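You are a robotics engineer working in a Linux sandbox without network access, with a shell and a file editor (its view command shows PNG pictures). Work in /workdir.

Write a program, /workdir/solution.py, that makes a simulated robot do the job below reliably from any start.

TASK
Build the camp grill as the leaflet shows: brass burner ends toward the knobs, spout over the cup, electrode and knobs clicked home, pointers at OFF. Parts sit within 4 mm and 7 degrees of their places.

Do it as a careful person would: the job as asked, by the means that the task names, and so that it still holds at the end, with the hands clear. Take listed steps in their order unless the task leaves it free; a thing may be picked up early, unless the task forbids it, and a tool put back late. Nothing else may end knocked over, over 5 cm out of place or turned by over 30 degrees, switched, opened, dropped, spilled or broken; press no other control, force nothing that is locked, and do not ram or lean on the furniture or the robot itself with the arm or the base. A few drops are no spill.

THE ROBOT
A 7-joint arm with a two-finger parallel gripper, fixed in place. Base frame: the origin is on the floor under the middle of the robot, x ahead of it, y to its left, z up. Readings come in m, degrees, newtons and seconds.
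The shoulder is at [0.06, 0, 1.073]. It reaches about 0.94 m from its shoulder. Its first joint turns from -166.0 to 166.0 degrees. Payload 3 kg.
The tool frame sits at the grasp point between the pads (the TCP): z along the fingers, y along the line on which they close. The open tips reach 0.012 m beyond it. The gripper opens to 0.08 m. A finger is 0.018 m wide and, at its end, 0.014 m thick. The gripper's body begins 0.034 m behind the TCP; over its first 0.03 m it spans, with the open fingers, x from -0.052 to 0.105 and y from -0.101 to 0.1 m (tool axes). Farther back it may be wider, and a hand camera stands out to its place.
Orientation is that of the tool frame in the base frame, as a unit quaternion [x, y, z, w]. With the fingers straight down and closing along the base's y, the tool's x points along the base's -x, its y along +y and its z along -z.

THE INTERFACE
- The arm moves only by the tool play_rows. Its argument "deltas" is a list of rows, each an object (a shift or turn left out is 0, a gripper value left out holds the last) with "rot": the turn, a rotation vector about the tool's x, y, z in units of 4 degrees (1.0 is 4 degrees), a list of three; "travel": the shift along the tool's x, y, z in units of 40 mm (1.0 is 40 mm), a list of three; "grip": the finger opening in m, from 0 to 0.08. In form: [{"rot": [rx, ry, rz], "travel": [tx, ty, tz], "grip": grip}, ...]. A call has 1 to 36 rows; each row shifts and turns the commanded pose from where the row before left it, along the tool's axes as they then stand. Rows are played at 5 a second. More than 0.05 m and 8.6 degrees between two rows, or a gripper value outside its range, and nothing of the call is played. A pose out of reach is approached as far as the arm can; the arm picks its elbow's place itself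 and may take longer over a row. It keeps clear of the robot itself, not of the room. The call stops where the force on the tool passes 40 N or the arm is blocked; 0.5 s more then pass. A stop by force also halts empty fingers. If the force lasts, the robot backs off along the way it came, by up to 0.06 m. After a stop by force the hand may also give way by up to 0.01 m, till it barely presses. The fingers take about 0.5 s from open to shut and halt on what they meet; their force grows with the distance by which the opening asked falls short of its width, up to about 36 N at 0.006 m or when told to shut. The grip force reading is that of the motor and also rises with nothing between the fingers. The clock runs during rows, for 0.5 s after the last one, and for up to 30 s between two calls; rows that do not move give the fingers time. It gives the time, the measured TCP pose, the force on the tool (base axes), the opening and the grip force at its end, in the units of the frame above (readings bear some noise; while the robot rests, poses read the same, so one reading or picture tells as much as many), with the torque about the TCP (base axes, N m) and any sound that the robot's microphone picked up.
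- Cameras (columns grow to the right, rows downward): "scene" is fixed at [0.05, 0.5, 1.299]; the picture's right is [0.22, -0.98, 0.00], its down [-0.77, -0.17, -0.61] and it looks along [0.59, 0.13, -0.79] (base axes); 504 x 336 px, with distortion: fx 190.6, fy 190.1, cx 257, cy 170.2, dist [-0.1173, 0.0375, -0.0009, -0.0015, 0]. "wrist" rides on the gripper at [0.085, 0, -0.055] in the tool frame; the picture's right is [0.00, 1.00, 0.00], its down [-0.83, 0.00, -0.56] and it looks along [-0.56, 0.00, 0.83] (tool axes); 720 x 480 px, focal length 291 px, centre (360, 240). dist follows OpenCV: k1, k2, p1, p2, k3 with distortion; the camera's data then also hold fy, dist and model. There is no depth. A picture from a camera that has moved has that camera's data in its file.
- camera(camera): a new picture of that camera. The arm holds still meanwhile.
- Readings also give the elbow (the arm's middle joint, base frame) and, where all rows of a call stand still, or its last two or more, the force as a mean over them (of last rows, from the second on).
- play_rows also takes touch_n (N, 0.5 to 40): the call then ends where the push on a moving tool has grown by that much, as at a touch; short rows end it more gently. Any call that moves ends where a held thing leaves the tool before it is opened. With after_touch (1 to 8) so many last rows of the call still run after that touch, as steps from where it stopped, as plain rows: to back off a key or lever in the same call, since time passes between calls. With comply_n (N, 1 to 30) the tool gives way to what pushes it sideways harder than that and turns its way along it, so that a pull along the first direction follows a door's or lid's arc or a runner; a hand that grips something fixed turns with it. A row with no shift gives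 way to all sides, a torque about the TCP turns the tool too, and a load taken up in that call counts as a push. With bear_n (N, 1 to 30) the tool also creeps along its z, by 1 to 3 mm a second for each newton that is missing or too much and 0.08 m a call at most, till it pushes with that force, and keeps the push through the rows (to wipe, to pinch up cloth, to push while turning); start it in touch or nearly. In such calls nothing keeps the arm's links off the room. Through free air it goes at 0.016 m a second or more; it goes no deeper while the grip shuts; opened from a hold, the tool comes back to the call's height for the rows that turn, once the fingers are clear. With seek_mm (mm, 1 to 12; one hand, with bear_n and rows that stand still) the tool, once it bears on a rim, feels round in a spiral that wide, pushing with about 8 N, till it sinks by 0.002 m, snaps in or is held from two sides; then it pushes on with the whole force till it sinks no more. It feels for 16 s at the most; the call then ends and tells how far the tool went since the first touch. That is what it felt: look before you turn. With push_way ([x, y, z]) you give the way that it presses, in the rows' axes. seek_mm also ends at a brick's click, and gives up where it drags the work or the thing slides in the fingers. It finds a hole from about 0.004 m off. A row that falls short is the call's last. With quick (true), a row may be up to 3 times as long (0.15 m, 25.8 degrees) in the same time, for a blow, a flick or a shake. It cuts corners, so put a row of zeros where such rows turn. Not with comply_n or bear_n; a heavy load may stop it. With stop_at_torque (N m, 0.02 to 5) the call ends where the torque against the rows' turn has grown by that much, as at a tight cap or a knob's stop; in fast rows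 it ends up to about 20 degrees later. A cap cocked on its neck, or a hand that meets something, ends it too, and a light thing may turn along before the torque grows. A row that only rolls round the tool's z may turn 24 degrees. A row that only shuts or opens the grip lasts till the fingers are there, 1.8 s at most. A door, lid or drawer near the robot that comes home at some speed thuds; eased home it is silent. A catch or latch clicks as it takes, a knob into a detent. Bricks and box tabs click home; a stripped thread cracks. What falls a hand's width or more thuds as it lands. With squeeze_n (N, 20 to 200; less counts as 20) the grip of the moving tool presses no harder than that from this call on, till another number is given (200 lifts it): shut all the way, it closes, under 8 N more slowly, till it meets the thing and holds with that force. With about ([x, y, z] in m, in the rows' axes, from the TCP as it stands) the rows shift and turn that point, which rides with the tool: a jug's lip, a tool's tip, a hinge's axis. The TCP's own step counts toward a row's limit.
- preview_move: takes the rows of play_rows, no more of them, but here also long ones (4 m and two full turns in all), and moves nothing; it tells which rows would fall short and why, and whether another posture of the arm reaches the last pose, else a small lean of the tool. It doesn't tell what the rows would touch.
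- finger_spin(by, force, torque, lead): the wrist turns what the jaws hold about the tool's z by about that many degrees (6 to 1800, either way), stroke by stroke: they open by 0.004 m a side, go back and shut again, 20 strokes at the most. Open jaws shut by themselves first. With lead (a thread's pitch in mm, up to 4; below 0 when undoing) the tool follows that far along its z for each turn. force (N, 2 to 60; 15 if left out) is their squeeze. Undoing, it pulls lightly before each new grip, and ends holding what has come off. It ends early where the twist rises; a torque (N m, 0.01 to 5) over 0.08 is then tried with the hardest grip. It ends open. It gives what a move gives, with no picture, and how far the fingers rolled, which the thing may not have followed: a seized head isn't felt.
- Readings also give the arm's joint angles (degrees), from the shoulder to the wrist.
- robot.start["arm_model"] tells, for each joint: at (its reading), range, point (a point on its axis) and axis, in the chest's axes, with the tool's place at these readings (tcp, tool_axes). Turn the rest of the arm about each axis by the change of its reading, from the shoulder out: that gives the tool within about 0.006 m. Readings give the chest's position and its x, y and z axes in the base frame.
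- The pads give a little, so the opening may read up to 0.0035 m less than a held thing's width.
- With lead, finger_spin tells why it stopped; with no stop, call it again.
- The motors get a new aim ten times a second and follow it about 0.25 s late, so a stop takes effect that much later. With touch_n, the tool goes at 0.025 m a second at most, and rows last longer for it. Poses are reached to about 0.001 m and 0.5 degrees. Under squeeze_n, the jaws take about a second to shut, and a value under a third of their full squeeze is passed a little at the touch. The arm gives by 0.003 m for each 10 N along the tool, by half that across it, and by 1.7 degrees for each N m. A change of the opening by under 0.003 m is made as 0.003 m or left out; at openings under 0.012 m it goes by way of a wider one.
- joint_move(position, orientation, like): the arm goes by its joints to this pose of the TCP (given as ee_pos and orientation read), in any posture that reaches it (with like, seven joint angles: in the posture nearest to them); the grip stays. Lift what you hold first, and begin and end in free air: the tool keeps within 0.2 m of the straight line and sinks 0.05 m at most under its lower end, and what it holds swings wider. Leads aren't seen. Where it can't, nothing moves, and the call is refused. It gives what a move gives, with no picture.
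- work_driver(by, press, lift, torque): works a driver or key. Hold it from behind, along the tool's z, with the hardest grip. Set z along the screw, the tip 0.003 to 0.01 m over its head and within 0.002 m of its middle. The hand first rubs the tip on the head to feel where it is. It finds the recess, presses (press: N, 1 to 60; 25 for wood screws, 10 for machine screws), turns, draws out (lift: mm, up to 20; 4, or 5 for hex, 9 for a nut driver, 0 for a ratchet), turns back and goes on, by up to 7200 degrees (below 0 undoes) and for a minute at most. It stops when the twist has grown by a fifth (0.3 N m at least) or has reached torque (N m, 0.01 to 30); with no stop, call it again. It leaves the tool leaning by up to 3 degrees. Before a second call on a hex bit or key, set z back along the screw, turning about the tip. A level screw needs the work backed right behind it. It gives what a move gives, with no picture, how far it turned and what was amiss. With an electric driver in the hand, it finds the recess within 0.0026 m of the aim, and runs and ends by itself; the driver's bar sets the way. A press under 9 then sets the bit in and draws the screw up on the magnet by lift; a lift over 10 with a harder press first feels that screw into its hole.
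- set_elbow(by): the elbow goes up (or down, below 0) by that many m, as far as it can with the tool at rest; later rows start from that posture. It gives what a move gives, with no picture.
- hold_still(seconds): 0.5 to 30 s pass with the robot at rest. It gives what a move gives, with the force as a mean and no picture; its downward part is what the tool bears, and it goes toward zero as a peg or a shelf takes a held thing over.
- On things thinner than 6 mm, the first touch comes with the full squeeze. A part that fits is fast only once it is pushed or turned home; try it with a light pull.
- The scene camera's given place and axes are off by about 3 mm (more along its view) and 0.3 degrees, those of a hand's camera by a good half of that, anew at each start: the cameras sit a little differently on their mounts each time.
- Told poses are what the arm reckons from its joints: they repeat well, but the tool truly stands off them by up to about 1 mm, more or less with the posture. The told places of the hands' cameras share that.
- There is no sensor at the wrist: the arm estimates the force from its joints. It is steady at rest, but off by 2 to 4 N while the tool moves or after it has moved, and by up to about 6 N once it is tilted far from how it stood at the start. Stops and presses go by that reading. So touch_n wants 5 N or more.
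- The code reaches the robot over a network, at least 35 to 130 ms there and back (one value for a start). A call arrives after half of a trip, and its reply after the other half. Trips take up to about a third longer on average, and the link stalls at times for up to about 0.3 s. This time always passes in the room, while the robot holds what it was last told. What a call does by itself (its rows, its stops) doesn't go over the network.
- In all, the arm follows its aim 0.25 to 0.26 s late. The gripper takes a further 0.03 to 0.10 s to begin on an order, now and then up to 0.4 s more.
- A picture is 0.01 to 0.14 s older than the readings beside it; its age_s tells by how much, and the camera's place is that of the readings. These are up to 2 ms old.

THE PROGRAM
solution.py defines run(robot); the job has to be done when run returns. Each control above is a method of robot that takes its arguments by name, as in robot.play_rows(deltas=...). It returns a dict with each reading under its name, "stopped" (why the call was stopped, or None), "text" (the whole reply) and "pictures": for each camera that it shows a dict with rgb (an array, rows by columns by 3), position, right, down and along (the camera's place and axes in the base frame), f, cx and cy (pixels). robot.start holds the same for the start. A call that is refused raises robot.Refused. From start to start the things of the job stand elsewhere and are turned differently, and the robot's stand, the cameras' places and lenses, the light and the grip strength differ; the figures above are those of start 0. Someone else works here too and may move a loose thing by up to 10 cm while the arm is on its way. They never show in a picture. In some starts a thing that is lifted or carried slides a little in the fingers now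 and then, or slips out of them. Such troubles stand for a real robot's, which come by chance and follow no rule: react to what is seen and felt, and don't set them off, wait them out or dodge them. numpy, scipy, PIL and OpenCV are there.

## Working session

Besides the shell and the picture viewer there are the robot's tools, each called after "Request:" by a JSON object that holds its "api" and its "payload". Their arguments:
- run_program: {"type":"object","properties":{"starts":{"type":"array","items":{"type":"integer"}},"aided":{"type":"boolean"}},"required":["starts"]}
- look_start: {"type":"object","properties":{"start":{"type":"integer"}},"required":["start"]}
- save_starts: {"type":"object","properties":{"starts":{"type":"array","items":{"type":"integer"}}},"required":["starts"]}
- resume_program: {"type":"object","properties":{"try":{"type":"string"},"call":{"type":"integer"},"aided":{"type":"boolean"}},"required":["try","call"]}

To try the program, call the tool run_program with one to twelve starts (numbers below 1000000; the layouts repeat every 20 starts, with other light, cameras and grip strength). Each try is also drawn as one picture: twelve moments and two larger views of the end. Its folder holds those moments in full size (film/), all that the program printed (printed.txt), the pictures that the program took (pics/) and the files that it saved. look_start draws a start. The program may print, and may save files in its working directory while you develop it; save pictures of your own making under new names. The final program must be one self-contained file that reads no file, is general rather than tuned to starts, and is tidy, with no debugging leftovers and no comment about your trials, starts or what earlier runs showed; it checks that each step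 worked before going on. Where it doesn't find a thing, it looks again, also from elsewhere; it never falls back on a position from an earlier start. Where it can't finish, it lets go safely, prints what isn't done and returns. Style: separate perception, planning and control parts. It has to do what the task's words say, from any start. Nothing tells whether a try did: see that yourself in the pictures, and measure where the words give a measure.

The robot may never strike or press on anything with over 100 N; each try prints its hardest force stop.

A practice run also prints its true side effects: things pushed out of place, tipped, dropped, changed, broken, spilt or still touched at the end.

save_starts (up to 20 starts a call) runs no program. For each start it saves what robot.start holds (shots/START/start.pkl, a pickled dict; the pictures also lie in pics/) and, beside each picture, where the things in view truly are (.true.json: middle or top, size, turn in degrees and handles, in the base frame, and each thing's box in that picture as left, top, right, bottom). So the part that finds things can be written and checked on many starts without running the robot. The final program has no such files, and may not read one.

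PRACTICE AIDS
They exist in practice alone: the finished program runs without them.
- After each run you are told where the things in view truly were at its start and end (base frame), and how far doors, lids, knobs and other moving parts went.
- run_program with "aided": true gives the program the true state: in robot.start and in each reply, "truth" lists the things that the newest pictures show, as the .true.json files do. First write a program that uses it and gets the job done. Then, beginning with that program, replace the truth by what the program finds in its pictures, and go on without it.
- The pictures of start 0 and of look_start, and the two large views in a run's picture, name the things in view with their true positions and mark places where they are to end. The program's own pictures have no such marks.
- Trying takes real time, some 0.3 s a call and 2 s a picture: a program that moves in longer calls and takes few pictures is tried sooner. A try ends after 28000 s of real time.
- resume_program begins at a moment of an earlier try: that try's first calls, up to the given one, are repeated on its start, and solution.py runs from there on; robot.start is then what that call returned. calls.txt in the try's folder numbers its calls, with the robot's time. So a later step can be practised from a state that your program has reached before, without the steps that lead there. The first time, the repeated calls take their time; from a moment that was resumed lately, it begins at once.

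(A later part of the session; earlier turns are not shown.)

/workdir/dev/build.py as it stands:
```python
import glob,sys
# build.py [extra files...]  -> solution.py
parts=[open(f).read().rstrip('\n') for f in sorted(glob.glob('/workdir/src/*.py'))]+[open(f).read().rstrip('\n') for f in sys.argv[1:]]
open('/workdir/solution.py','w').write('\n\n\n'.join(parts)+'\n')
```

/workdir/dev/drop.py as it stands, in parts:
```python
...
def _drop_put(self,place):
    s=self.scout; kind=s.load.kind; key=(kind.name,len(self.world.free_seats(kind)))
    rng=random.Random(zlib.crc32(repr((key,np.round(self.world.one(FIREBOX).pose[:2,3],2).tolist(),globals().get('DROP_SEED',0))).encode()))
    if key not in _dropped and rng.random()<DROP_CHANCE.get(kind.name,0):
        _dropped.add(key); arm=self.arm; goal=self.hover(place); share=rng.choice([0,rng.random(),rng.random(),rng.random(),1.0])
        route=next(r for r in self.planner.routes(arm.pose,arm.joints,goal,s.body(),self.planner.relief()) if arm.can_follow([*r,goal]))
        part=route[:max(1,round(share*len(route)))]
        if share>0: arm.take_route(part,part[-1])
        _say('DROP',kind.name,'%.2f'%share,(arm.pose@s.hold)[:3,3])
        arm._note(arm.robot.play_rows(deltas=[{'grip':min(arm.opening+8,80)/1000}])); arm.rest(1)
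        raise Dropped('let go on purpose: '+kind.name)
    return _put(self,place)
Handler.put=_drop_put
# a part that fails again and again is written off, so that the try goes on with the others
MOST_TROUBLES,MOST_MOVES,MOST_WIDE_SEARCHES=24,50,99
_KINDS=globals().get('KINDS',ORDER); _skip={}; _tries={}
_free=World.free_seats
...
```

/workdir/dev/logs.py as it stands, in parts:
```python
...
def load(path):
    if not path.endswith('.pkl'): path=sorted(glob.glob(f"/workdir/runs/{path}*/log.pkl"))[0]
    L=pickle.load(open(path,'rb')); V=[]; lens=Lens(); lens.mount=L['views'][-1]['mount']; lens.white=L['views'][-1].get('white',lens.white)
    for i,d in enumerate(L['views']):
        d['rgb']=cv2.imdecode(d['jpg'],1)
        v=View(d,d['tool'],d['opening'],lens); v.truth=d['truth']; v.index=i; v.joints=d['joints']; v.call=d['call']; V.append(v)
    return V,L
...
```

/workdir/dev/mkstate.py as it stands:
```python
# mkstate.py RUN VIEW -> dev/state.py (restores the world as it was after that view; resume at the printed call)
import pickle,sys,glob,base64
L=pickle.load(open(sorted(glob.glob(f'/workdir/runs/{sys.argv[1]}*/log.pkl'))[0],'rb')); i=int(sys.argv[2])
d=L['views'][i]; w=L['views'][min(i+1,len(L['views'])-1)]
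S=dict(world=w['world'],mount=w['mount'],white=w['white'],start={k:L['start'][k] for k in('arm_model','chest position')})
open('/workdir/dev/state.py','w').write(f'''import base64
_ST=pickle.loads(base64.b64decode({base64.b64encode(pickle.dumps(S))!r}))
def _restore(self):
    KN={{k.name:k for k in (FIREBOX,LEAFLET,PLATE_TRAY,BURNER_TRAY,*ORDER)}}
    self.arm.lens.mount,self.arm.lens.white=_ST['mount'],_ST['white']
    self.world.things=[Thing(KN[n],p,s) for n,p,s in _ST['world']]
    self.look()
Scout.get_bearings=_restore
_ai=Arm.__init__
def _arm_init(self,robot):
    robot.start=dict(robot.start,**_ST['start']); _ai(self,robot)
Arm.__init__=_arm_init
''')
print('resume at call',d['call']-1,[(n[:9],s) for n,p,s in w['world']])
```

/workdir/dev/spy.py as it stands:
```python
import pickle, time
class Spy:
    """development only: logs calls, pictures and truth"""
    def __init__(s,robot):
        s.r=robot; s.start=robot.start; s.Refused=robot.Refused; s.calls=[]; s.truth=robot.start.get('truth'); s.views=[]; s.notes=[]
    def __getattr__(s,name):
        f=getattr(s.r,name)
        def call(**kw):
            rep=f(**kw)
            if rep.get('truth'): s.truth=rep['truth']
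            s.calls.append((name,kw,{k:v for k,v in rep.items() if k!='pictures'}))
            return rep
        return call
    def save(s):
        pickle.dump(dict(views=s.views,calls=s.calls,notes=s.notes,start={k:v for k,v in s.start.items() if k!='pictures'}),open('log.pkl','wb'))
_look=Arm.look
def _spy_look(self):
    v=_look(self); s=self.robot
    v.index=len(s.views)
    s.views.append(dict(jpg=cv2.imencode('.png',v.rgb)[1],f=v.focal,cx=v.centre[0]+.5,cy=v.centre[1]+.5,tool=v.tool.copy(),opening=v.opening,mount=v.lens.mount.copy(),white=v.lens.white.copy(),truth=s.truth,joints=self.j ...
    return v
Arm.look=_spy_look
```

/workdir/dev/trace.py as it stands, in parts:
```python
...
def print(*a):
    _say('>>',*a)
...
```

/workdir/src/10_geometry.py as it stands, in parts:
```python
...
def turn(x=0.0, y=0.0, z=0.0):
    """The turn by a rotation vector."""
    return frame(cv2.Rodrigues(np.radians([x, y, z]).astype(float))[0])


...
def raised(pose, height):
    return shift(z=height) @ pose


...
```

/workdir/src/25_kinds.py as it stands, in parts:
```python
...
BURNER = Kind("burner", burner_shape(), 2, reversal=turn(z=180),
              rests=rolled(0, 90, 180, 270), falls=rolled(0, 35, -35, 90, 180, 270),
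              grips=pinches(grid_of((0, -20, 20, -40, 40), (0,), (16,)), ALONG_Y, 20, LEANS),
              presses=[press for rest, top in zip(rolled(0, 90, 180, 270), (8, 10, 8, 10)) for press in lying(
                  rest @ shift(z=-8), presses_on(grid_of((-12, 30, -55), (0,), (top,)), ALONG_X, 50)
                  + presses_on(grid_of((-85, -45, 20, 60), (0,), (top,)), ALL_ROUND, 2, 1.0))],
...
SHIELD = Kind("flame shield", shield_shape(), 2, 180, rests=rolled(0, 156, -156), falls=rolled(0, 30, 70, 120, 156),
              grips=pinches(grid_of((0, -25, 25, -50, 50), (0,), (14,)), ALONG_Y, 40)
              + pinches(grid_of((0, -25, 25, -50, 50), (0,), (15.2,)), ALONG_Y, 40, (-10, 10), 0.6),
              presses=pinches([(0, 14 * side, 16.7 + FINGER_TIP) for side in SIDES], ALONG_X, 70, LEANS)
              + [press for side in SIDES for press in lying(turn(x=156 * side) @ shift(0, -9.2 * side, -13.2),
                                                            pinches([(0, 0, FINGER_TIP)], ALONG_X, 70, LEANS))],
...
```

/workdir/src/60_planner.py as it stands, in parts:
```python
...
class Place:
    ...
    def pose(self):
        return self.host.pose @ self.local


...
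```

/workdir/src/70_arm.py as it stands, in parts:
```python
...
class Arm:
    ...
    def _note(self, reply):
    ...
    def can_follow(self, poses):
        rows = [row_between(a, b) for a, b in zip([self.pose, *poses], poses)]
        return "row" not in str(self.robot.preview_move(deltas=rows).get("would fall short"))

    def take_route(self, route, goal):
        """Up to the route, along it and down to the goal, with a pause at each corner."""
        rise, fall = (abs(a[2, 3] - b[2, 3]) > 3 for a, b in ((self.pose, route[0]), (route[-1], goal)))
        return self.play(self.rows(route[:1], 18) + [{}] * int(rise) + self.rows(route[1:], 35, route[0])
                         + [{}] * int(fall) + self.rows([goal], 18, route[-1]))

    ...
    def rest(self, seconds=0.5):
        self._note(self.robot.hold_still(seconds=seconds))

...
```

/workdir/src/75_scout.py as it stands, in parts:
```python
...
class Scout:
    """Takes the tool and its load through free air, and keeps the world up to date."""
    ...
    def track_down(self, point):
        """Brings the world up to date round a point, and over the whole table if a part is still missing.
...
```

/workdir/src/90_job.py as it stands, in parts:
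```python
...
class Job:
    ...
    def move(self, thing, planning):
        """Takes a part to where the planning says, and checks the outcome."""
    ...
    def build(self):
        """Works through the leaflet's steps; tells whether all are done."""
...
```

```bash
cd /workdir && cat > tmp/q_shield.py <<'E'
DROP_CHANCE={'flame shield':1}
KINDS=(BURNER,SHIELD)
DROP_SEED=5
E
python3 dev/build.py dev/spy.py dev/trace.py tmp/q_shield.py dev/drop.py
```

```text
(no output)
```

Request:
{"api": "run_program", "payload": {"starts": [1,3,5,7,8,12,13,15,16,17], "aided": true}}

```text
start 1: the program ran to its end; ended at 529 s after 283 calls; force stops 0; side effects: none; picture: runs/044_start1/film.png
truly, at the start (base frame, m): camp grill firebox middle [0.445, 0.368, 0.781], turned -47.0 degrees; burner tube middle [0.585, 0.062, 0.752], turned -45.0 degrees; flame shield middle [0.665, 0.141, 0.753], turned -45.0 degrees; burner tube middle [0.622, 0.098, 0.752], turned -45.0 degrees; flame shield middle [0.714, 0.191, 0.753], turned -45.0 degrees; long wind guard middle [0.323, 0.712, 0.778], turned -45.0 degrees; short wind guard middle [0.765, 0.27, 0.778], turned -45.0 degrees; short wind guard middle [0.767, 0.216, 0.778], turned -45.0 degrees; small grease cup middle [0.189, 0.455, 0.762], turned -45.0 degrees; small cooking plate middle [0.231, 0.619, 0.759], turned -45.0 degrees; camp grill knob middle [0.057, 0.587, 0.758], turned -45.0 degrees; camp grill knob middle [0.105, 0.56, 0.758], turned -39.0 degrees; white spark electrode middle [0.147, 0.521, 0.75], turned -145.0 degrees; burner tray middle [0.679, 0.156, 0.751], turned -45.0 degrees
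truly, at the end (base frame, m): camp grill firebox middle [0.445, 0.368, 0.781], turned -47.0 degrees; flame shield middle [0.472, 0.432, 0.801], turned -47.0 degrees; flame shield middle [0.406, 0.371, 0.801], turned -47.0 degrees; long wind guard middle [0.323, 0.712, 0.778], turned -45.0 degrees; short wind guard middle [0.765, 0.27, 0.778], turned -45.0 degrees; short wind guard middle [0.767, 0.216, 0.778], turned -45.0 degrees; small grease cup middle [0.189, 0.455, 0.762], turned -45.0 degrees; small cooking plate middle [0.231, 0.619, 0.759], turned -45.0 degrees; camp grill knob middle [0.057, 0.587, 0.758], turned -45.0 degrees; camp grill knob middle [0.105, 0.56, 0.758], turned -39.0 degrees; white spark electrode middle [0.147, 0.521, 0.75], turned -145.0 degrees; camp grill leaflet middle [0.76, 0.533, 0.873], turned -37.0 degrees; burner tray middle [0.679, 0.155, 0.751], turned -45.0 degrees; camp grill plate tray middle [0.223, 0.612, 0.751], turned -45.0 degrees
DROP flame shield | DROP flame shield | grill is built

start 3: the program ran to its end; ended at 600 s after 325 calls; force stops 0; side effects: none; picture: runs/044_start3/film.png
truly, at the start (base frame, m): camp grill firebox middle [0.456, 0.449, 0.781], turned 139.0 degrees; burner tube middle [0.586, 0.133, 0.752], turned -45.0 degrees; flame shield middle [0.665, 0.212, 0.753], turned -45.0 degrees; burner tube middle [0.622, 0.169, 0.752], turned -45.0 degrees; flame shield middle [0.714, 0.261, 0.753], turned -45.0 degrees; long wind guard middle [0.323, 0.783, 0.778], turned -45.0 degrees; short wind guard middle [0.765, 0.341, 0.778], turned -45.0 degrees; short wind guard middle [0.767, 0.286, 0.778], turned -45.0 degrees; small grease cup middle [0.189, 0.525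, 0.762], turned -45.0 degrees; small cooking plate middle [0.231, 0.69, 0.759], turned -45.0 degrees; camp grill knob middle [0.057, 0.658, 0.758], turned -45.0 degrees; camp grill knob middle [0.102, 0.612, 0.758], turned -45.0 degrees; white spark electrode middle [0.141, 0.573, 0.768], turned -45.0 degrees; camp grill plate tray middle [0.223, 0.682, 0.751], turned -45.0 degrees
truly, at the end (base frame, m): camp grill firebox middle [0.456, 0.449, 0.781], turned 139.0 degrees; burner tube middle [0.493, 0.453, 0.777], turned 138.0 degrees; flame shield middle [0.493, 0.452, 0.801], turned -42.0 degrees; flame shield middle [0.435, 0.384, 0.801], turned -42.0 degrees; long wind guard middle [0.323, 0.783, 0.778], turned -45.0 degrees; short wind guard middle [0.765, 0.34, 0.778], turned -45.0 degrees; short wind guard middle [0.767, 0.286, 0.778], turned -45.0 degrees; small grease cup middle [0.189, 0.525, 0.762], turned -45.0 degrees; small cooking plate middle [0.231, 0.69, 0.759], turned -45.0 degrees; camp grill knob middle [0.057, 0.658, 0.758], turned -45.0 degrees; camp grill knob middle [0.102, 0.612, 0.758], turned -45.0 degrees; camp grill leaflet middle [0.744, 0.607, 0.873], turned -37.0 degrees; burner tray middle [0.679, 0.226, 0.751], turned -45.0 degrees; camp grill plate tray middle [0.223, 0.682, 0.751], turned -45.0 degrees
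DROP flame shield | DROP flame shield | grill is built

start 5: the program ran to its end; ended at 591 s after 316 calls; force stops 0; side effects: none; picture: runs/044_start5/film.png
truly, at the start (base frame, m): camp grill firebox middle [0.421, 0.35, 0.781], turned -45.0 degrees; burner tube middle [0.55, 0.027, 0.752], turned -45.0 degrees; flame shield middle [0.629, 0.106, 0.753], turned -45.0 degrees; burner tube middle [0.586, 0.063, 0.752], turned -45.0 degrees; flame shield middle [0.679, 0.156, 0.753], turned -45.0 degrees; long wind guard middle [0.288, 0.677, 0.778], turned -45.0 degrees; short wind guard middle [0.73, 0.235, 0.778], turned -45.0 degrees; short wind guard middle [0.732, 0.18, 0.778], turned -45.0 degrees; small grease cup middle [0.153, 0.419, 0.762], turned -45.0 degrees; small cooking plate middle [0.195, 0.584, 0.759], turned -45.0 degrees; camp grill knob middle [0.021, 0.552, 0.758], turned -45.0 degrees; camp grill knob middle [0.066, 0.506, 0.758], turned -45.0 degrees; white spark electrode middle [0.117, 0.486, 0.751], turned 70.0 degrees
truly, at the end (base frame, m): camp grill firebox middle [0.421, 0.35, 0.781], turned -45.0 degrees; flame shield middle [0.446, 0.413, 0.801], turned -45.0 degrees; flame shield middle [0.382, 0.351, 0.801], turned -45.0 degrees; long wind guard middle [0.288, 0.677, 0.778], turned -45.0 degrees; short wind guard middle [0.73, 0.235, 0.778], turned -45.0 degrees; short wind guard middle [0.732, 0.18, 0.778], turned -45.0 degrees; small grease cup middle [0.153, 0.419, 0.762], turned -45.0 degrees; small cooking plate middle [0.195, 0.584, 0.759], turned -45.0 degrees; camp grill knob middle [0.021, 0.552, 0.758], turned -45.0 degrees; camp grill knob middle [0.066, 0.506, 0.758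], turned -45.0 degrees; white spark electrode middle [0.117, 0.486, 0.751], turned 70.0 degrees; camp grill leaflet middle [0.642, 0.58, 0.873], turned -59.0 degrees; burner tray middle [0.643, 0.12, 0.751], turned -45.0 degrees; camp grill plate tray middle [0.187, 0.576, 0.751], turned -45.0 degrees
DROP flame shield | DROP flame shield | grill is built

start 7: the program ran to its end; ended at 594 s after 320 calls; force stops 0; side effects: none; picture: runs/044_start7/film.png
truly, at the start (base frame, m): camp grill firebox middle [0.556, 0.34, 0.781], turned -46.0 degrees; burner tube middle [0.692, 0.027, 0.752], turned -45.0 degrees; flame shield middle [0.771, 0.106, 0.753], turned -45.0 degrees; burner tube middle [0.728, 0.063, 0.752], turned -45.0 degrees; flame shield middle [0.82, 0.156, 0.753], turned -45.0 degrees; long wind guard middle [0.429, 0.677, 0.778], turned -45.0 degrees; short wind guard middle [0.871, 0.235, 0.778], turned -45.0 degrees; short wind guard middle [0.873, 0.18, 0.778], turned -45.0 degrees; small grease cup middle [0.295, 0.419, 0.762], turned -45.0 degrees; small cooking plate middle [0.337, 0.584, 0.759], turned -45.0 degrees; camp grill knob middle [0.168, 0.559, 0.758], turned 82.0 degrees; camp grill knob middle [0.211, 0.518, 0.758], turned 48.0 degrees; white spark electrode middle [0.246, 0.489, 0.75], turned -122.0 degrees
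truly, at the end (base frame, m): camp grill firebox middle [0.556, 0.34, 0.781], turned -46.0 degrees; flame shield middle [0.583, 0.404, 0.801], turned -46.0 degrees; burner tube middle [0.583, 0.403, 0.777], turned -46.0 degrees; flame shield middle [0.518, 0.342, 0.801], turned -46.0 degrees; long wind guard middle [0.429, 0.677, 0.778], turned -45.0 degrees; short wind guard middle [0.871, 0.235, 0.778], turned -45.0 degrees; short wind guard middle [0.873, 0.18, 0.778], turned -45.0 degrees; small grease cup middle [0.295, 0.419, 0.762], turned -45.0 degrees; small cooking plate middle [0.337, 0.584, 0.759], turned -45.0 degrees; camp grill knob middle [0.168, 0.559, 0.758], turned 82.0 degrees; camp grill knob middle [0.211, 0.518, 0.758], turned 48.0 degrees; camp grill leaflet middle [0.789, 0.564, 0.873], turned -38.0 degrees; burner tray middle [0.785, 0.12, 0.751], turned -45.0 degrees; camp grill plate tray middle [0.329, 0.576, 0.751], turned -45.0 degrees
DROP flame shield | DROP flame shield | grill is built

start 8: the program ran to its end; ended at 719 s after 408 calls; force stops 0; side effects: none; picture: runs/044_start8/film.png
truly, at the start (base frame, m): camp grill firebox middle [0.401, 0.265, 0.781], turned -140.0 degrees; burner tube middle [0.55, -0.044, 0.752], turned -45.0 degrees; flame shield middle [0.629, 0.035, 0.753], turned -45.0 degrees; burner tube middle [0.586, -0.008, 0.752], turned -45.0 degrees; flame shield middle [0.679, 0.085, 0.753], turned -45.0 degrees; long wind guard middle [0.288, 0.606, 0.778], turned -45.0 degrees; short wind guard middle [0.73, 0.164, 0.778], turned -45.0 degrees; short wind guard middle [0.732, 0.109, 0.778], turned -45.0 degrees; small grease cup middle [0.154, 0.349, 0.762], turned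 -45.0 degrees; small cooking plate middle [0.195, 0.513, 0.759], turned -45.0 degrees; camp grill knob middle [0.021, 0.481, 0.758], turned -45.0 degrees; camp grill knob middle [0.082, 0.438, 0.758], turned 137.0 degrees; white spark electrode middle [0.105, 0.397, 0.768], turned -45.0 degrees; burner tray middle [0.643, 0.049, 0.751], turned -45.0 degrees
truly, at the end (base frame, m): camp grill firebox middle [0.401, 0.265, 0.781], turned -140.0 degrees; burner tube middle [0.405, 0.304, 0.777], turned -140.0 degrees; flame shield middle [0.405, 0.304, 0.801], turned 40.0 degrees; burner tube middle [0.462, 0.234, 0.777], turned -140.0 degrees; flame shield middle [0.463, 0.235, 0.801], turned 40.0 degrees; long wind guard middle [0.288, 0.606, 0.778], turned -45.0 degrees; short wind guard middle [0.732, 0.165, 0.778], turned -44.0 degrees; short wind guard middle [0.735, 0.111, 0.778], turned -44.0 degrees; small grease cup middle [0.154, 0.349, 0.762], turned -45.0 degrees; small cooking plate middle [0.195, 0.513, 0.759], turned -45.0 degrees; camp grill knob middle [0.021, 0.481, 0.758], turned -45.0 degrees; camp grill knob middle [0.082, 0.438, 0.758], turned 137.0 degrees; white spark electrode middle [0.105, 0.397, 0.768], turned -45.0 degrees; camp grill leaflet middle [0.619, 0.518, 0.873], turned -54.0 degrees; camp grill plate tray middle [0.187, 0.506, 0.751], turned -45.0 degrees; burner tray middle [0.648, 0.049, 0.751], turned -44.0 degrees
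DROP flame shield | flame shield down | DROP flame shield | flame shield down | grill is built

start 12: the program ran to its end; ended at 556 s after 316 calls; force stops 0; side effects: none; picture: runs/044_start12/film.png
truly, at the start (base frame, m): camp grill firebox middle [0.314, 0.373, 0.781], turned -45.0 degrees; burner tube middle [0.444, 0.062, 0.752], turned -45.0 degrees; flame shield middle [0.523, 0.141, 0.753], turned -45.0 degrees; burner tube middle [0.48, 0.098, 0.752], turned -45.0 degrees; flame shield middle [0.573, 0.191, 0.753], turned -45.0 degrees; long wind guard middle [0.182, 0.712, 0.778], turned -45.0 degrees; short wind guard middle [0.624, 0.27, 0.778], turned -45.0 degrees; short wind guard middle [0.626, 0.216, 0.778], turned -45.0 degrees; small grease cup middle [0.047, 0.455, 0.762], turned -45.0 degrees; small cooking plate middle [0.089, 0.619, 0.759], turned -45.0 degrees; camp grill knob middle [-0.085, 0.587, 0.758], turned -45.0 degrees; camp grill knob middle [-0.021, 0.544, 0.758], turned 128.0 degrees; white spark electrode middle [-0.001, 0.503, 0.768], turned -45.0 degrees; camp grill leaflet middle [0.487, 0.644, 0.873], turned -41.0 degrees; camp grill plate tray middle [0.081, 0.612, 0.751], turned -45.0 degrees
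truly, at the end (base frame, m): camp grill firebox middle [0.314, 0.373, 0.781], turned -45.0 degrees; burner tube middle [0.276, 0.373, 0.777], turned -45.0 degrees; flame shield middle [0.276, 0.373, 0.801], turned -45.0 degrees; burner tube middle [0.34, 0.436, 0.777], turned -45.0 degrees; flame shield middle [0.34, 0.437, 0.801], turned -45.0 degrees; long wind guard middle [0.182, 0.712, 0.778], turned -45.0 degrees; short wind guard middle [0.624, 0.27, 0.778], turned -45.0 degrees; short wind guard middle [0.626, 0.216, 0.778], turned -45.0 degrees; small grease cup middle [0.047, 0.455, 0.762], turned -45.0 degrees; small cooking plate middle [0.089, 0.619, 0.759], turned -45.0 degrees; camp grill knob middle [-0.085, 0.587, 0.758], turned -45.0 degrees; camp grill knob middle [-0.021, 0.544, 0.758], turned 128.0 degrees; white spark electrode middle [-0.001, 0.503, 0.768], turned -45.0 degrees; camp grill leaflet middle [0.487, 0.644, 0.873], turned -41.0 degrees; burner tray middle [0.537, 0.155, 0.751], turned -45.0 degrees; camp grill plate tray middle [0.081, 0.612, 0.751], turned -45.0 degrees
DROP flame shield | DROP flame shield | grill is built

start 13: the program ran to its end; ended at 490 s after 247 calls; force stops 0; side effects: none; picture: runs/044_start13/film.png
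truly, at the start (base frame, m): camp grill firebox middle [0.398, 0.333, 0.781], turned -134.0 degrees; burner tube middle [0.515, 0.062, 0.752], turned -45.0 degrees; flame shield middle [0.594, 0.141, 0.753], turned -45.0 degrees; burner tube middle [0.551, 0.098, 0.752], turned -45.0 degrees; flame shield middle [0.644, 0.191, 0.753], turned -45.0 degrees; long wind guard middle [0.253, 0.712, 0.778], turned -45.0 degrees; short wind guard middle [0.694, 0.27, 0.778], turned -45.0 degrees; short wind guard middle [0.697, 0.216, 0.778], turned -45.0 degrees; small grease cup middle [0.118, 0.455, 0.762], turned -45.0 degrees; small cooking plate middle [0.16, 0.619, 0.759], turned -45.0 degrees; camp grill knob middle [-0.014, 0.587, 0.758], turned -45.0 degrees; camp grill knob middle [0.031, 0.542, 0.758], turned -45.0 degrees; camp grill leaflet middle [0.685, 0.517, 0.873], turned -52.0 degrees
truly, at the end (base frame, m): camp grill firebox middle [0.398, 0.333, 0.781], turned -134.0 degrees; burner tube middle [0.396, 0.371, 0.777], turned -134.0 degrees; flame shield middle [0.396, 0.37, 0.801], turned 46.0 degrees; burner tube middle [0.461, 0.308, 0.777], turned -134.0 degrees; flame shield middle [0.462, 0.31, 0.801], turned 47.0 degrees; long wind guard middle [0.253, 0.712, 0.778], turned -45.0 degrees; short wind guard middle [0.694, 0.27, 0.778], turned -45.0 degrees; short wind guard middle [0.696, 0.215, 0.778], turned -45.0 degrees; small grease cup middle [0.118, 0.455, 0.762], turned -45.0 degrees; small cooking plate middle [0.16, 0.619, 0.759], turned -45.0 degrees; camp grill knob middle [-0.014, 0.587, 0.758], turned -45.0 degrees; camp grill knob middle [0.031, 0.542, 0.758], turned -45.0 degrees; burner tray middle [0.608, 0.155, 0.751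], turned -45.0 degrees; camp grill leaflet middle [0.685, 0.517, 0.873], turned -52.0 degrees; camp grill plate tray middle [0.152, 0.612, 0.751], turned -45.0 degrees
DROP flame shield | DROP flame shield | grill is built

start 15: the program ran to its end; ended at 614 s after 325 calls; force stops 0; side effects: none; picture: runs/044_start15/film.png
truly, at the start (base frame, m): camp grill firebox middle [0.439, 0.434, 0.781], turned -44.0 degrees; burner tube middle [0.56, 0.13, 0.752], turned -45.0 degrees; flame shield middle [0.665, 0.212, 0.753], turned -45.0 degrees; burner tube middle [0.622, 0.169, 0.752], turned -45.0 degrees; flame shield middle [0.714, 0.262, 0.753], turned -45.0 degrees; long wind guard middle [0.323, 0.783, 0.778], turned -45.0 degrees; short wind guard middle [0.765, 0.341, 0.778], turned -45.0 degrees; short wind guard middle [0.767, 0.286, 0.778], turned -45.0 degrees; small grease cup middle [0.189, 0.525, 0.762], turned -45.0 degrees; small cooking plate middle [0.231, 0.69, 0.759], turned -45.0 degrees; camp grill knob middle [0.057, 0.658, 0.758], turned -45.0 degrees; camp grill knob middle [0.102, 0.612, 0.758], turned -45.0 degrees; white spark electrode middle [0.17, 0.58, 0.75], turned 58.0 degrees; camp grill plate tray middle [0.223, 0.682, 0.751], turned -45.0 degrees
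truly, at the end (base frame, m): camp grill firebox middle [0.439, 0.434, 0.781], turned -44.0 degrees; flame shield middle [0.462, 0.499, 0.801], turned -44.0 degrees; flame shield middle [0.401, 0.433, 0.801], turned -44.0 degrees; long wind guard middle [0.323, 0.783, 0.778], turned -45.0 degrees; short wind guard middle [0.764, 0.34, 0.778], turned -45.0 degrees; short wind guard middle [0.767, 0.286, 0.778], turned -45.0 degrees; small grease cup middle [0.189, 0.525, 0.762], turned -45.0 degrees; small cooking plate middle [0.231, 0.69, 0.759], turned -45.0 degrees; camp grill knob middle [0.057, 0.658, 0.758], turned -45.0 degrees; camp grill knob middle [0.102, 0.612, 0.758], turned -45.0 degrees; white spark electrode middle [0.17, 0.58, 0.75], turned 58.0 degrees; camp grill leaflet middle [0.758, 0.583, 0.873], turned -51.0 degrees; burner tray middle [0.678, 0.226, 0.751], turned -45.0 degrees; camp grill plate tray middle [0.223, 0.682, 0.751], turned -45.0 degrees
burner down | DROP flame shield | DROP flame shield | grill is built

start 16: the program ran to its end; ended at 567 s after 314 calls; force stops 0; side effects: none; picture: runs/044_start16/film.png
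truly, at the start (base frame, m): camp grill firebox middle [0.34, 0.337, 0.781], turned -46.0 degrees; burner tube middle [0.479, 0.027, 0.752], turned -45.0 degrees; flame shield middle [0.559, 0.106, 0.753], turned -45.0 degrees; burner tube middle [0.515, 0.063, 0.752], turned -45.0 degrees; flame shield middle [0.608, 0.155, 0.753], turned -45.0 degrees; long wind guard middle [0.217, 0.677, 0.778], turned -45.0 degrees; short wind guard middle [0.659, 0.235, 0.778], turned -45.0 degrees; short wind guard middle [0.661, 0.18, 0.778], turned -45.0 degrees; small grease cup middle [0.083, 0.419, 0.762], turned -45.0 degrees; small cooking plate middle [0.125, 0.584, 0.759], turned -45.0 degrees; camp grill knob middle [-0.049, 0.552, 0.758], turned -45.0 degrees; camp grill knob middle [-0.004, 0.506, 0.758], turned -45.0 degrees; white spark electrode middle [0.052, 0.488, 0.75], turned -5.0 degrees; burner tray middle [0.573, 0.12, 0.751], turned -45.0 degrees; camp grill leaflet middle [0.631, 0.511, 0.873], turned -47.0 degrees
truly, at the end (base frame, m): camp grill firebox middle [0.34, 0.337, 0.781], turned -46.0 degrees; flame shield middle [0.366, 0.401, 0.801], turned -46.0 degrees; flame shield middle [0.302, 0.337, 0.801], turned -45.0 degrees; long wind guard middle [0.217, 0.677, 0.778], turned -45.0 degrees; short wind guard middle [0.659, 0.234, 0.778], turned -45.0 degrees; short wind guard middle [0.661, 0.18, 0.778], turned -45.0 degrees; small grease cup middle [0.083, 0.419, 0.762], turned -45.0 degrees; small cooking plate middle [0.125, 0.584, 0.759], turned -45.0 degrees; camp grill knob middle [-0.049, 0.552, 0.758], turned -45.0 degrees; camp grill knob middle [-0.004, 0.506, 0.758], turned -45.0 degrees; white spark electrode middle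 [0.052, 0.488, 0.75], turned -5.0 degrees; camp grill leaflet middle [0.631, 0.511, 0.873], turned -47.0 degrees; burner tray middle [0.573, 0.12, 0.751], turned -45.0 degrees; camp grill plate tray middle [0.117, 0.576, 0.751], turned -45.0 degrees
DROP flame shield | DROP flame shield | grill is built

start 17: the program ran to its end; ended at 622 s after 324 calls; force stops 1, the hardest at 40 N; side effects: none; picture: runs/044_start17/film.png
truly, at the start (base frame, m): camp grill firebox middle [0.338, 0.35, 0.781], turned -45.0 degrees; burner tube middle [0.479, 0.027, 0.752], turned -45.0 degrees; flame shield middle [0.559, 0.106, 0.753], turned -45.0 degrees; burner tube middle [0.515, 0.063, 0.752], turned -45.0 degrees; flame shield middle [0.608, 0.155, 0.753], turned -45.0 degrees; long wind guard middle [0.217, 0.677, 0.778], turned -45.0 degrees; short wind guard middle [0.659, 0.235, 0.778], turned -45.0 degrees; short wind guard middle [0.661, 0.18, 0.778], turned -45.0 degrees; small grease cup middle [0.083, 0.419, 0.762], turned -45.0 degrees; small cooking plate middle [0.125, 0.584, 0.759], turned -45.0 degrees; camp grill knob middle [-0.053, 0.566, 0.758], turned 100.0 degrees; camp grill knob middle [0.013, 0.508, 0.758], turned -24.0 degrees; white spark electrode middle [0.035, 0.467, 0.768], turned -45.0 degrees; camp grill leaflet middle [0.578, 0.552, 0.873], turned -43.0 degrees; camp grill plate tray middle [0.117, 0.576, 0.751], turned -45.0 degrees; burner tray middle [0.573, 0.12, 0.751], turned -45.0 degrees
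truly, at the end (base frame, m): camp grill firebox middle [0.338, 0.35, 0.781], turned -45.0 degrees; burner tube middle [0.363, 0.413, 0.777], turned -45.0 degrees; flame shield middle [0.363, 0.413, 0.801], turned -45.0 degrees; burner tube middle [0.3, 0.35, 0.777], turned -45.0 degrees; flame shield middle [0.299, 0.351, 0.801], turned -45.0 degrees; long wind guard middle [0.217, 0.677, 0.778], turned -45.0 degrees; short wind guard middle [0.659, 0.234, 0.778], turned -45.0 degrees; short wind guard middle [0.661, 0.18, 0.778], turned -45.0 degrees; small grease cup middle [0.083, 0.419, 0.762], turned -45.0 degrees; small cooking plate middle [0.125, 0.584, 0.759], turned -45.0 degrees; camp grill knob middle [-0.053, 0.566, 0.758], turned 100.0 degrees; camp grill knob middle [0.013, 0.508, 0.758], turned -24.0 degrees; white spark electrode middle [0.035, 0.467, 0.768], turned -45.0 degrees; camp grill leaflet middle [0.578, 0.552, 0.873], turned -43.0 degrees; camp grill plate tray middle [0.117, 0.576, 0.751], turned -45.0 degrees; burner tray middle [0.573, 0.12, 0.751], turned -45.0 degrees
DROP flame shield | DROP flame shield | grill is built
```

```bash
cd /workdir && for s in 1 3 5 7 8 12 13 15 16 17; do echo -n "$s: "; python3 - <<E
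import re
t=open('runs/044_start$s/trace.txt').read().split('\n'); out=[]
for i,l in enumerate(t):
    if '] DROP' in l:
        m=[x for x in t[i:] if 'stray flame' in x][0]; out.append(l.split()[4]+' '+str(re.findall(r', (\d+)\)',m.split('TRUE')[1])))
print(out)
E
done; grep -E "plan flame|>> |DROP" runs/044_start8/trace.txt | cut -c1-170 | uniq -f1 | tail -22; python3 - <<'E'
import pickle
C=pickle.load(open('/workdir/runs/044_start17/log.pkl','rb'))['calls']
for i,(n,kw,r) in enumerate(C):
    if 'limit at' in str(r.get('stopped')): print(i+1,kw if len(kw['deltas'])<2 else len(kw['deltas']),r['ee_pos'],r['stopped'][:40])
E
```

```text
1: ["1.00 ['0', '0']", "0.00 ['0', '0']"]
3: ["0.00 ['0', '0']", "0.11 ['0', '3']"]
5: ["0.41 ['19', '0']", "0.20 ['0', '15']"]
7: ["0.26 ['17', '0']", "0.11 ['0', '3']"]
8: ["1.00 ['12', '0']", "0.57 ['0', '9']"]
12: ["0.00 ['0', '0']", "0.71 ['0', '12']"]
13: ["1.00 ['0', '0']", "1.00 ['0', '0']"]
15: ["1.00 ['0', '0']", "0.90 ['0', '16']"]
16: ["0.05 ['0', '0']", "0.97 ['0', '16']"]
17: ["0.00 ['0', '0']", "0.00 ['0', '0']"]
[71|v15] >> burner in place
[106|v21] plan flame shield ('0.5 o54.0 w40.0', array([ 0.,  0., 14.]), 'h-45', 'p0', None, ('firebox', 0, 0))
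[127|v24] DROP flame shield 1.00 [404.3 304.2 838.1]
[129|v24] >> let go on purpose: flame shield
[166|v32] plan flame shield ('6.7 o44.5 w39.5', array([19.6,  0.3, 20. ]), 'h-140', 'p12', None, ('burner tray', None, 0))
[171|v33] plan flame shield ('6.7 o44.5 w39.5', array([19.6,  0.3, 20. ]), 'h-139', 'p12', None, ('burner tray', None, 0))
[176|v34] plan flame shield ('6.5 o44.5 w39.5', array([19.6,  0.3, 20. ]), 'h41', 'p12', None, ('burner tray', None, 0))
[180|v35] plan flame shield ('6.4 o45.0 w40.0', array([ 7.6,  0. , 20. ]), 'h41', 'p12', None, ('burner tray', None, 0))
[208|v39] >> flame shield set down on the way
[208|v39] plan flame shield ('0.4 o54.0 w40.0', array([ 0.,  0., 14.]), 'h-15', 'p0', None, ('firebox', 0, 0))
[243|v45] >> flame shield in place
[251|v47] plan flame shield ('12.7 o70.0 w70.0', array([  0. , -14. ,  28.7]), 'h45', 'p0', 14, None)
[267|v49] plan flame shield ('0.5 o54.0 w40.0', array([ 0.,  0., 14.]), 'h-45', 'p0', None, ('firebox', 1, 0))
[271|v50] plan flame shield ('0.5 o54.0 w40.0', array([ 0.,  0., 14.]), 'h-44', 'p0', None, ('firebox', 1, 0))
[275|v51] plan flame shield ('0.5 o54.0 w40.0', array([ 0.,  0., 14.]), 'h-45', 'p0', None, ('firebox', 1, 0))
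[287|v52] DROP flame shield 0.57 [544.2 145.9 834.3]
[289|v52] >> let go on purpose: flame shield
[327|v60] plan flame shield ('8.5 o54.4 w40.4', array([-89.3,  -0.7,  16.2]), 'h9', 'p12', None, ('burner tray', None, 0))
[361|v66] >> flame shield set down on the way
[361|v66] plan flame shield ('0.9 o54.0 w40.0', array([-25.,   0.,  14.]), 'h-75', 'p0', None, ('firebox', 1, 0))
[396|v72] >> flame shield in place
[408|v75] >> the grill is built
190 {'deltas': [{'grip': 0.045}]} [0.364, 0.4125, 0.8047] stopped in row 1: the force on the tool 
```

```bash
cd /workdir && python3 - <<'E'
import pickle,glob
C=pickle.load(open('/workdir/runs/044_start17/log.pkl','rb'))['calls']
for i in range(186,193):
    n,kw,r=C[i]; print(i+1,n,len(kw.get('deltas',[])),{k:v for k,v in kw.items() if k not in('deltas','push_way')},str(r.get('stopped'))[:30],r.get('ee_pos'),r.get('contact_force'),r.get('gripper_width'),r.get('time'))
print(C[189][2]['text'][:900])
n=0
for f in sorted(glob.glob('runs/0[34]*/log.pkl')):
    for i,(nm,kw,r) in enumerate(pickle.load(open(f,'rb'))['calls']):
        if 'limit at' in str(r.get('stopped')): print(f[5:-8],i+1,kw['deltas'] if len(kw['deltas'])<2 else len(kw['deltas']),r['ee_pos'],r['gripper_width'])
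E
for r in 027_start7 027_start15 027_start0 027_start12 027_start17 026_start13; do echo $r $(grep -h "DROP flame" runs/$r/trace.txt | cut -d' ' -f1); done
```

```text
187 play_rows 4 {'touch_n': 7} None [0.3633, 0.4135, 0.8162] [1.3, -0.7, 0.6] 0.0395 358.5
188 play_rows 7 {'touch_n': 7} stopped in row 4: the force on [0.3632, 0.4135, 0.8158] [1.1, -0.4, -1.4] 0.0395 360.0
189 play_rows 8 {'bear_n': 8, 'seek_mm': 3} stopped in row 8: it sank and  [0.3643, 0.4127, 0.8045] [-0.8, -1.3, 1.1] 0.0395 364.0
190 play_rows 1 {} stopped in row 1: the force on [0.364, 0.4125, 0.8047] [1.2, -2.1, 1.4] 0.0482 364.9
191 play_rows 8 {} None [0.3637, 0.4117, 0.8648] [1.1, -0.3, -1.7] 0.0485 367.1
192 play_rows 1 {} None [0.3638, 0.4118, 0.865] [1.0, -0.2, -1.8] 0.0794 368.2
193 hold_still 0 {'seconds': 0.5} None [0.3638, 0.4118, 0.865] [1.1, -0.3, -1.8] 0.0794 369.4
time: 364.9
ee_pos: [0.364, 0.4125, 0.8047]
orientation: [0.383, 0.922, -0.02, 0.057]
contact_force: [1.2, -2.1, 1.4]
mean force: [-1.36, -2.46, 1.9]
ft_torque: [0.24, 0.15, 0.04]
gripper_width: 0.0482
grip_force: 0.1
joint angles: [60.0, 23.0, -5.6, 133.4, -11.1, 24.9, 110.2]
elbow: [0.166, 0.1679, 1.332]
joints allow a turn about the tool's z of: [60.0, -350.0]
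chest position: [-0.0003, -0.0001, 1.0731]
chest axes: [[1.0, 0.0, 0.0001], [0.0, 1.0, 0.0001], [-0.0001, -0.0001, 1.0]]
stops so far: 1, the hardest at 40 N
stopped in row 1: the force on the tool passed its limit at 40 N (the readings are from after the stop); the commanded pose is now the measured one
043_start217 390 [{'grip': 0.016}] [0.4797, 0.2966, 0.8309] 0.016
044_start17 190 [{'grip': 0.045}] [0.364, 0.4125, 0.8047] 0.0482
027_start7
027_start15
027_start0
027_start12
027_start17
026_start13 [274|v49] [418|v75]
```

```bash
cd /workdir && cat dev/mkcases2.py | head -30; ls runs/027_start7; grep -c . runs/027_start7/trace.txt; grep -m3 -i "drop" runs/027_start7/trace.txt
```

```text
# mkcases2.py RUN... : cases from the drops of a drop-harness or real run
from data import *
import re
KN={k.name:k for k in KD.values()}
for run in sys.argv[1:]:
    f=sorted(glob.glob(f'/workdir/runs/{run}*/trace.txt'))[0]; T=open(f).read().split('\n'); L=pickle.load(open(f.replace('trace.txt','log.pkl'),'rb')); num=0; run=f.split('/')[-2]
    for i,l in enumerate(T):
        m=re.match(r'\[(\d+)\|v(\d+)\] RECOVER (let go on purpose|a part slipped).*\[ *(.*?)\]',l)
        if not m: continue
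        v=int(m.group(2)); w=L['views'][v]
        if 'load' not in w: continue
        kind=KN[w['load'][0]]; mids=[apply(p,kind.shape.middle) for k,p,s in w['world'] if k==kind.name]; far=L['views'][v+1:v+4]
        c=[t for x in far[::-1] for t in x['truth'] or [] if KD.get(t['name']) is kind and all(np.linalg.norm(np.array(t['centre'])*1e3-q)>8 for q in mids)]
        if not c or c[0]['centre'][2]<.7: continue
        at=np.array(m.group(4).split(),float); t=min(c,key=lambda t:np.linalg.norm(np.array(t['centre'])*1e3-at)); ctr=np.array(t['centre'])*1e3
        def same(x): return any(u['name']==t['name'] and np.linalg.norm(np.array(u['centre'])*1e3-ctr)<2 for u in x['truth'] or [])
        close=[x for x in L['views'][v+4:v+30] if same(x) and 'load' not in x and np.linalg.norm((x['tool']@NOMINAL_MOUNT)[:3,3]-ctr)<215 and apply(inverse(x['tool']@NOMINAL_MOUNT),ctr)[2]>.85*np.linalg.norm((x['tool']@NOMINAL_MOUNT)[:3,3]-ctr)][:2]
        n=dict(kind=kind.name,at=at,point=np.array([*at[:2],760]),far=3,close=2,truth=t,world=far[-1]['world'],views=far+(close+far)[:2],mount=L['views'][-1]['mount'],white=L['views'][-1]['white'],arm=(L['start']['arm_model'],L['start']['chest position']),name=f"{run[:3]}_{run[9:]}_{num}"); num+=1
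        pickle.dump(n,open(f"/workdir/tmp/cases/{n['name']}.pkl",'wb')); fb=[p for k,p,s in n['world'] if k=='firebox'][0]
        print(n['name'],kind.name[:7],apply(inverse(fb),ctr).round().astype(int).tolist(),t['tilt'],len(close))
calls.txt
film
film.png
log.pkl
pics
printed.txt
solution.py
trace.txt
66
```

```bash
cd /workdir && python3 - <<'E'
import pickle,glob
for nm in ('027_7_3','027_15_0','027_0_2','027_12_4','027_17_4','026_13_3','026_13_4'):
    n=pickle.load(open(f'tmp/cases/{nm}.pkl','rb')); a,b,_=nm.split('_'); L=pickle.load(open(f'runs/{a}_start{b}/log.pkl','rb'))
    c=n['views'][0]['call']; i=[k for k,v in enumerate(L['views']) if v['call']==c][0]
    print(nm,i,c,n['truth']['centre'],[(k[:5],s) for k,p,s in L['views'][i+1]['world'] if k in('electrode','burner','flame shield')])
E
```

```text
027_7_3 41 220 [0.757, 0.106, 0.753] [('flame', None), ('elect', None), ('burne', None), ('burne', None)]
027_15_0 35 194 [0.547, 0.288, 0.762] [('flame', None), ('burne', None), ('elect', None), ('burne', 0)]
027_0_2 29 161 [0.621, 0.237, 0.772] [('elect', None), ('flame', None), ('burne', None), ('burne', None)]
027_12_4 47 273 [0.495, 0.226, 0.788] [('elect', None), ('burne', None), ('burne', None), ('flame', None)]
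027_17_4 47 278 [0.338, 0.363, 0.797] [('elect', None), ('burne', None), ('burne', None), ('flame', None)]
026_13_3 76 427 [0.56, 0.165, 0.758] [('elect', 0), ('burne', 1), ('flame', 1)]
026_13_4 98 531 [0.42, 0.376, 0.801] [('elect', 0), ('burne', 1), ('flame', 1), ('burne', None)]
```

```bash
cd /workdir && cat > dev/res2.sh <<'E'
#!/bin/bash
# res2.sh RUN VIEW KINDS X Y : resume build that first searches round a point
cd /workdir; python3 dev/mkstate.py $1 $2 | cut -c1-22
cat > tmp/q_res.py <<F
KINDS=($3,); DROP_CHANCE={}
_r0=Scout.get_bearings
def _r1(self):
    _r0(self); self.track_down(np.array([$4,$5,760.]))
Scout.get_bearings=_r1
F
python3 dev/build.py dev/spy.py dev/trace.py dev/state.py tmp/q_res.py dev/drop.py
E
chmod +x dev/res2.sh; dev/res2.sh 027_start7 41 SHIELD 750 110
```

```text
resume at call 219 [('
```

Request:
{"api": "resume_program", "payload": {"try": "027_start7", "call": 219, "aided": true}}

```text
start 7: the program ran to its end; ended at 779 s after 176 calls; force stops 0; side effects: none; picture: runs/045_start7/film.png
truly, at the start (base frame, m): camp grill firebox middle [0.556, 0.34, 0.781], turned -46.0 degrees; burner tube middle [0.692, 0.027, 0.752], turned -45.0 degrees; flame shield middle [0.771, 0.106, 0.753], turned -45.0 degrees; burner tube middle [0.728, 0.063, 0.752], turned -45.0 degrees; flame shield middle [0.82, 0.156, 0.753], turned -45.0 degrees; long wind guard middle [0.429, 0.677, 0.778], turned -45.0 degrees; short wind guard middle [0.871, 0.235, 0.778], turned -45.0 degrees; short wind guard middle [0.873, 0.18, 0.778], turned -45.0 degrees; small grease cup middle [0.295, 0.419, 0.762], turned -45.0 degrees; small cooking plate middle [0.337, 0.584, 0.759], turned -45.0 degrees; camp grill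 knob middle [0.168, 0.559, 0.758], turned 82.0 degrees; camp grill knob middle [0.211, 0.518, 0.758], turned 48.0 degrees; white spark electrode middle [0.246, 0.489, 0.75], turned -122.0 degrees
truly, at the end (base frame, m): camp grill firebox middle [0.556, 0.34, 0.781], turned -46.0 degrees; burner tube middle [0.68, 0.051, 0.754], turned -27.0 degrees; flame shield middle [0.757, 0.106, 0.753], turned -51.0 degrees; burner tube middle [0.738, 0.189, 0.783], turned -40.0 degrees; flame shield middle [0.822, 0.157, 0.753], turned -45.0 degrees; long wind guard middle [0.429, 0.677, 0.778], turned -45.0 degrees; short wind guard middle [0.871, 0.235, 0.778], turned -45.0 degrees; short wind guard middle [0.873, 0.18, 0.778], turned -45.0 degrees; small grease cup middle [0.295, 0.419, 0.762], turned -45.0 degrees; small cooking plate middle [0.337, 0.584, 0.759], turned -45.0 degrees; camp grill knob middle [0.168, 0.559, 0.758], turned 82.0 degrees; camp grill knob middle [0.211, 0.518, 0.758], turned 48.0 degrees; white spark electrode middle [0.559, 0.25, 0.834], turned -120.0 degrees; camp grill leaflet middle [0.789, 0.564, 0.873], turned -38.0 degrees; burner tray middle [0.785, 0.12, 0.751], turned -45.0 degrees; camp grill plate tray middle [0.329, 0.576, 0.751], turned -45.0 degrees
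flame shield NOGRIP | flame shield NOGRIP | WRITTEN OFF flame shield | grill is built
```

```bash
cd /workdir && python3 - <<'E'
s=open('dev/drop.py').read()
s=s.replace("        if share>0: arm.take_route(part,part[-1])\n","""        if share>0: arm.take_route(part,part[-1])
        if globals().get('DROP_ROLL'):
            up=raised(arm.pose,max(0,915-arm.pose[2,3])); arm.move(up)
            sg=np.sign(up[:3,1]@(up[:3,3]*(1,1,0))) or 1
            for a in (DROP_ROLL,DROP_ROLL-15,DROP_ROLL-30):
                g=up@turn(x=-sg*a)
                if arm.can_follow([g]): arm.move(g); break
            arm._note(arm.robot.play_rows(deltas=[{'grip':0.07}])); arm.rest(1); arm.move(up)
""")
open('dev/drop.py','w').write(s)
E
cat > tmp/q_shield.py <<'E'
DROP_CHANCE={'flame shield':1}
KINDS=(BURNER,SHIELD)
DROP_SEED=6
DROP_ROLL=85
E
python3 dev/build.py dev/spy.py dev/trace.py tmp/q_shield.py dev/drop.py
```

```text
(no output)
```

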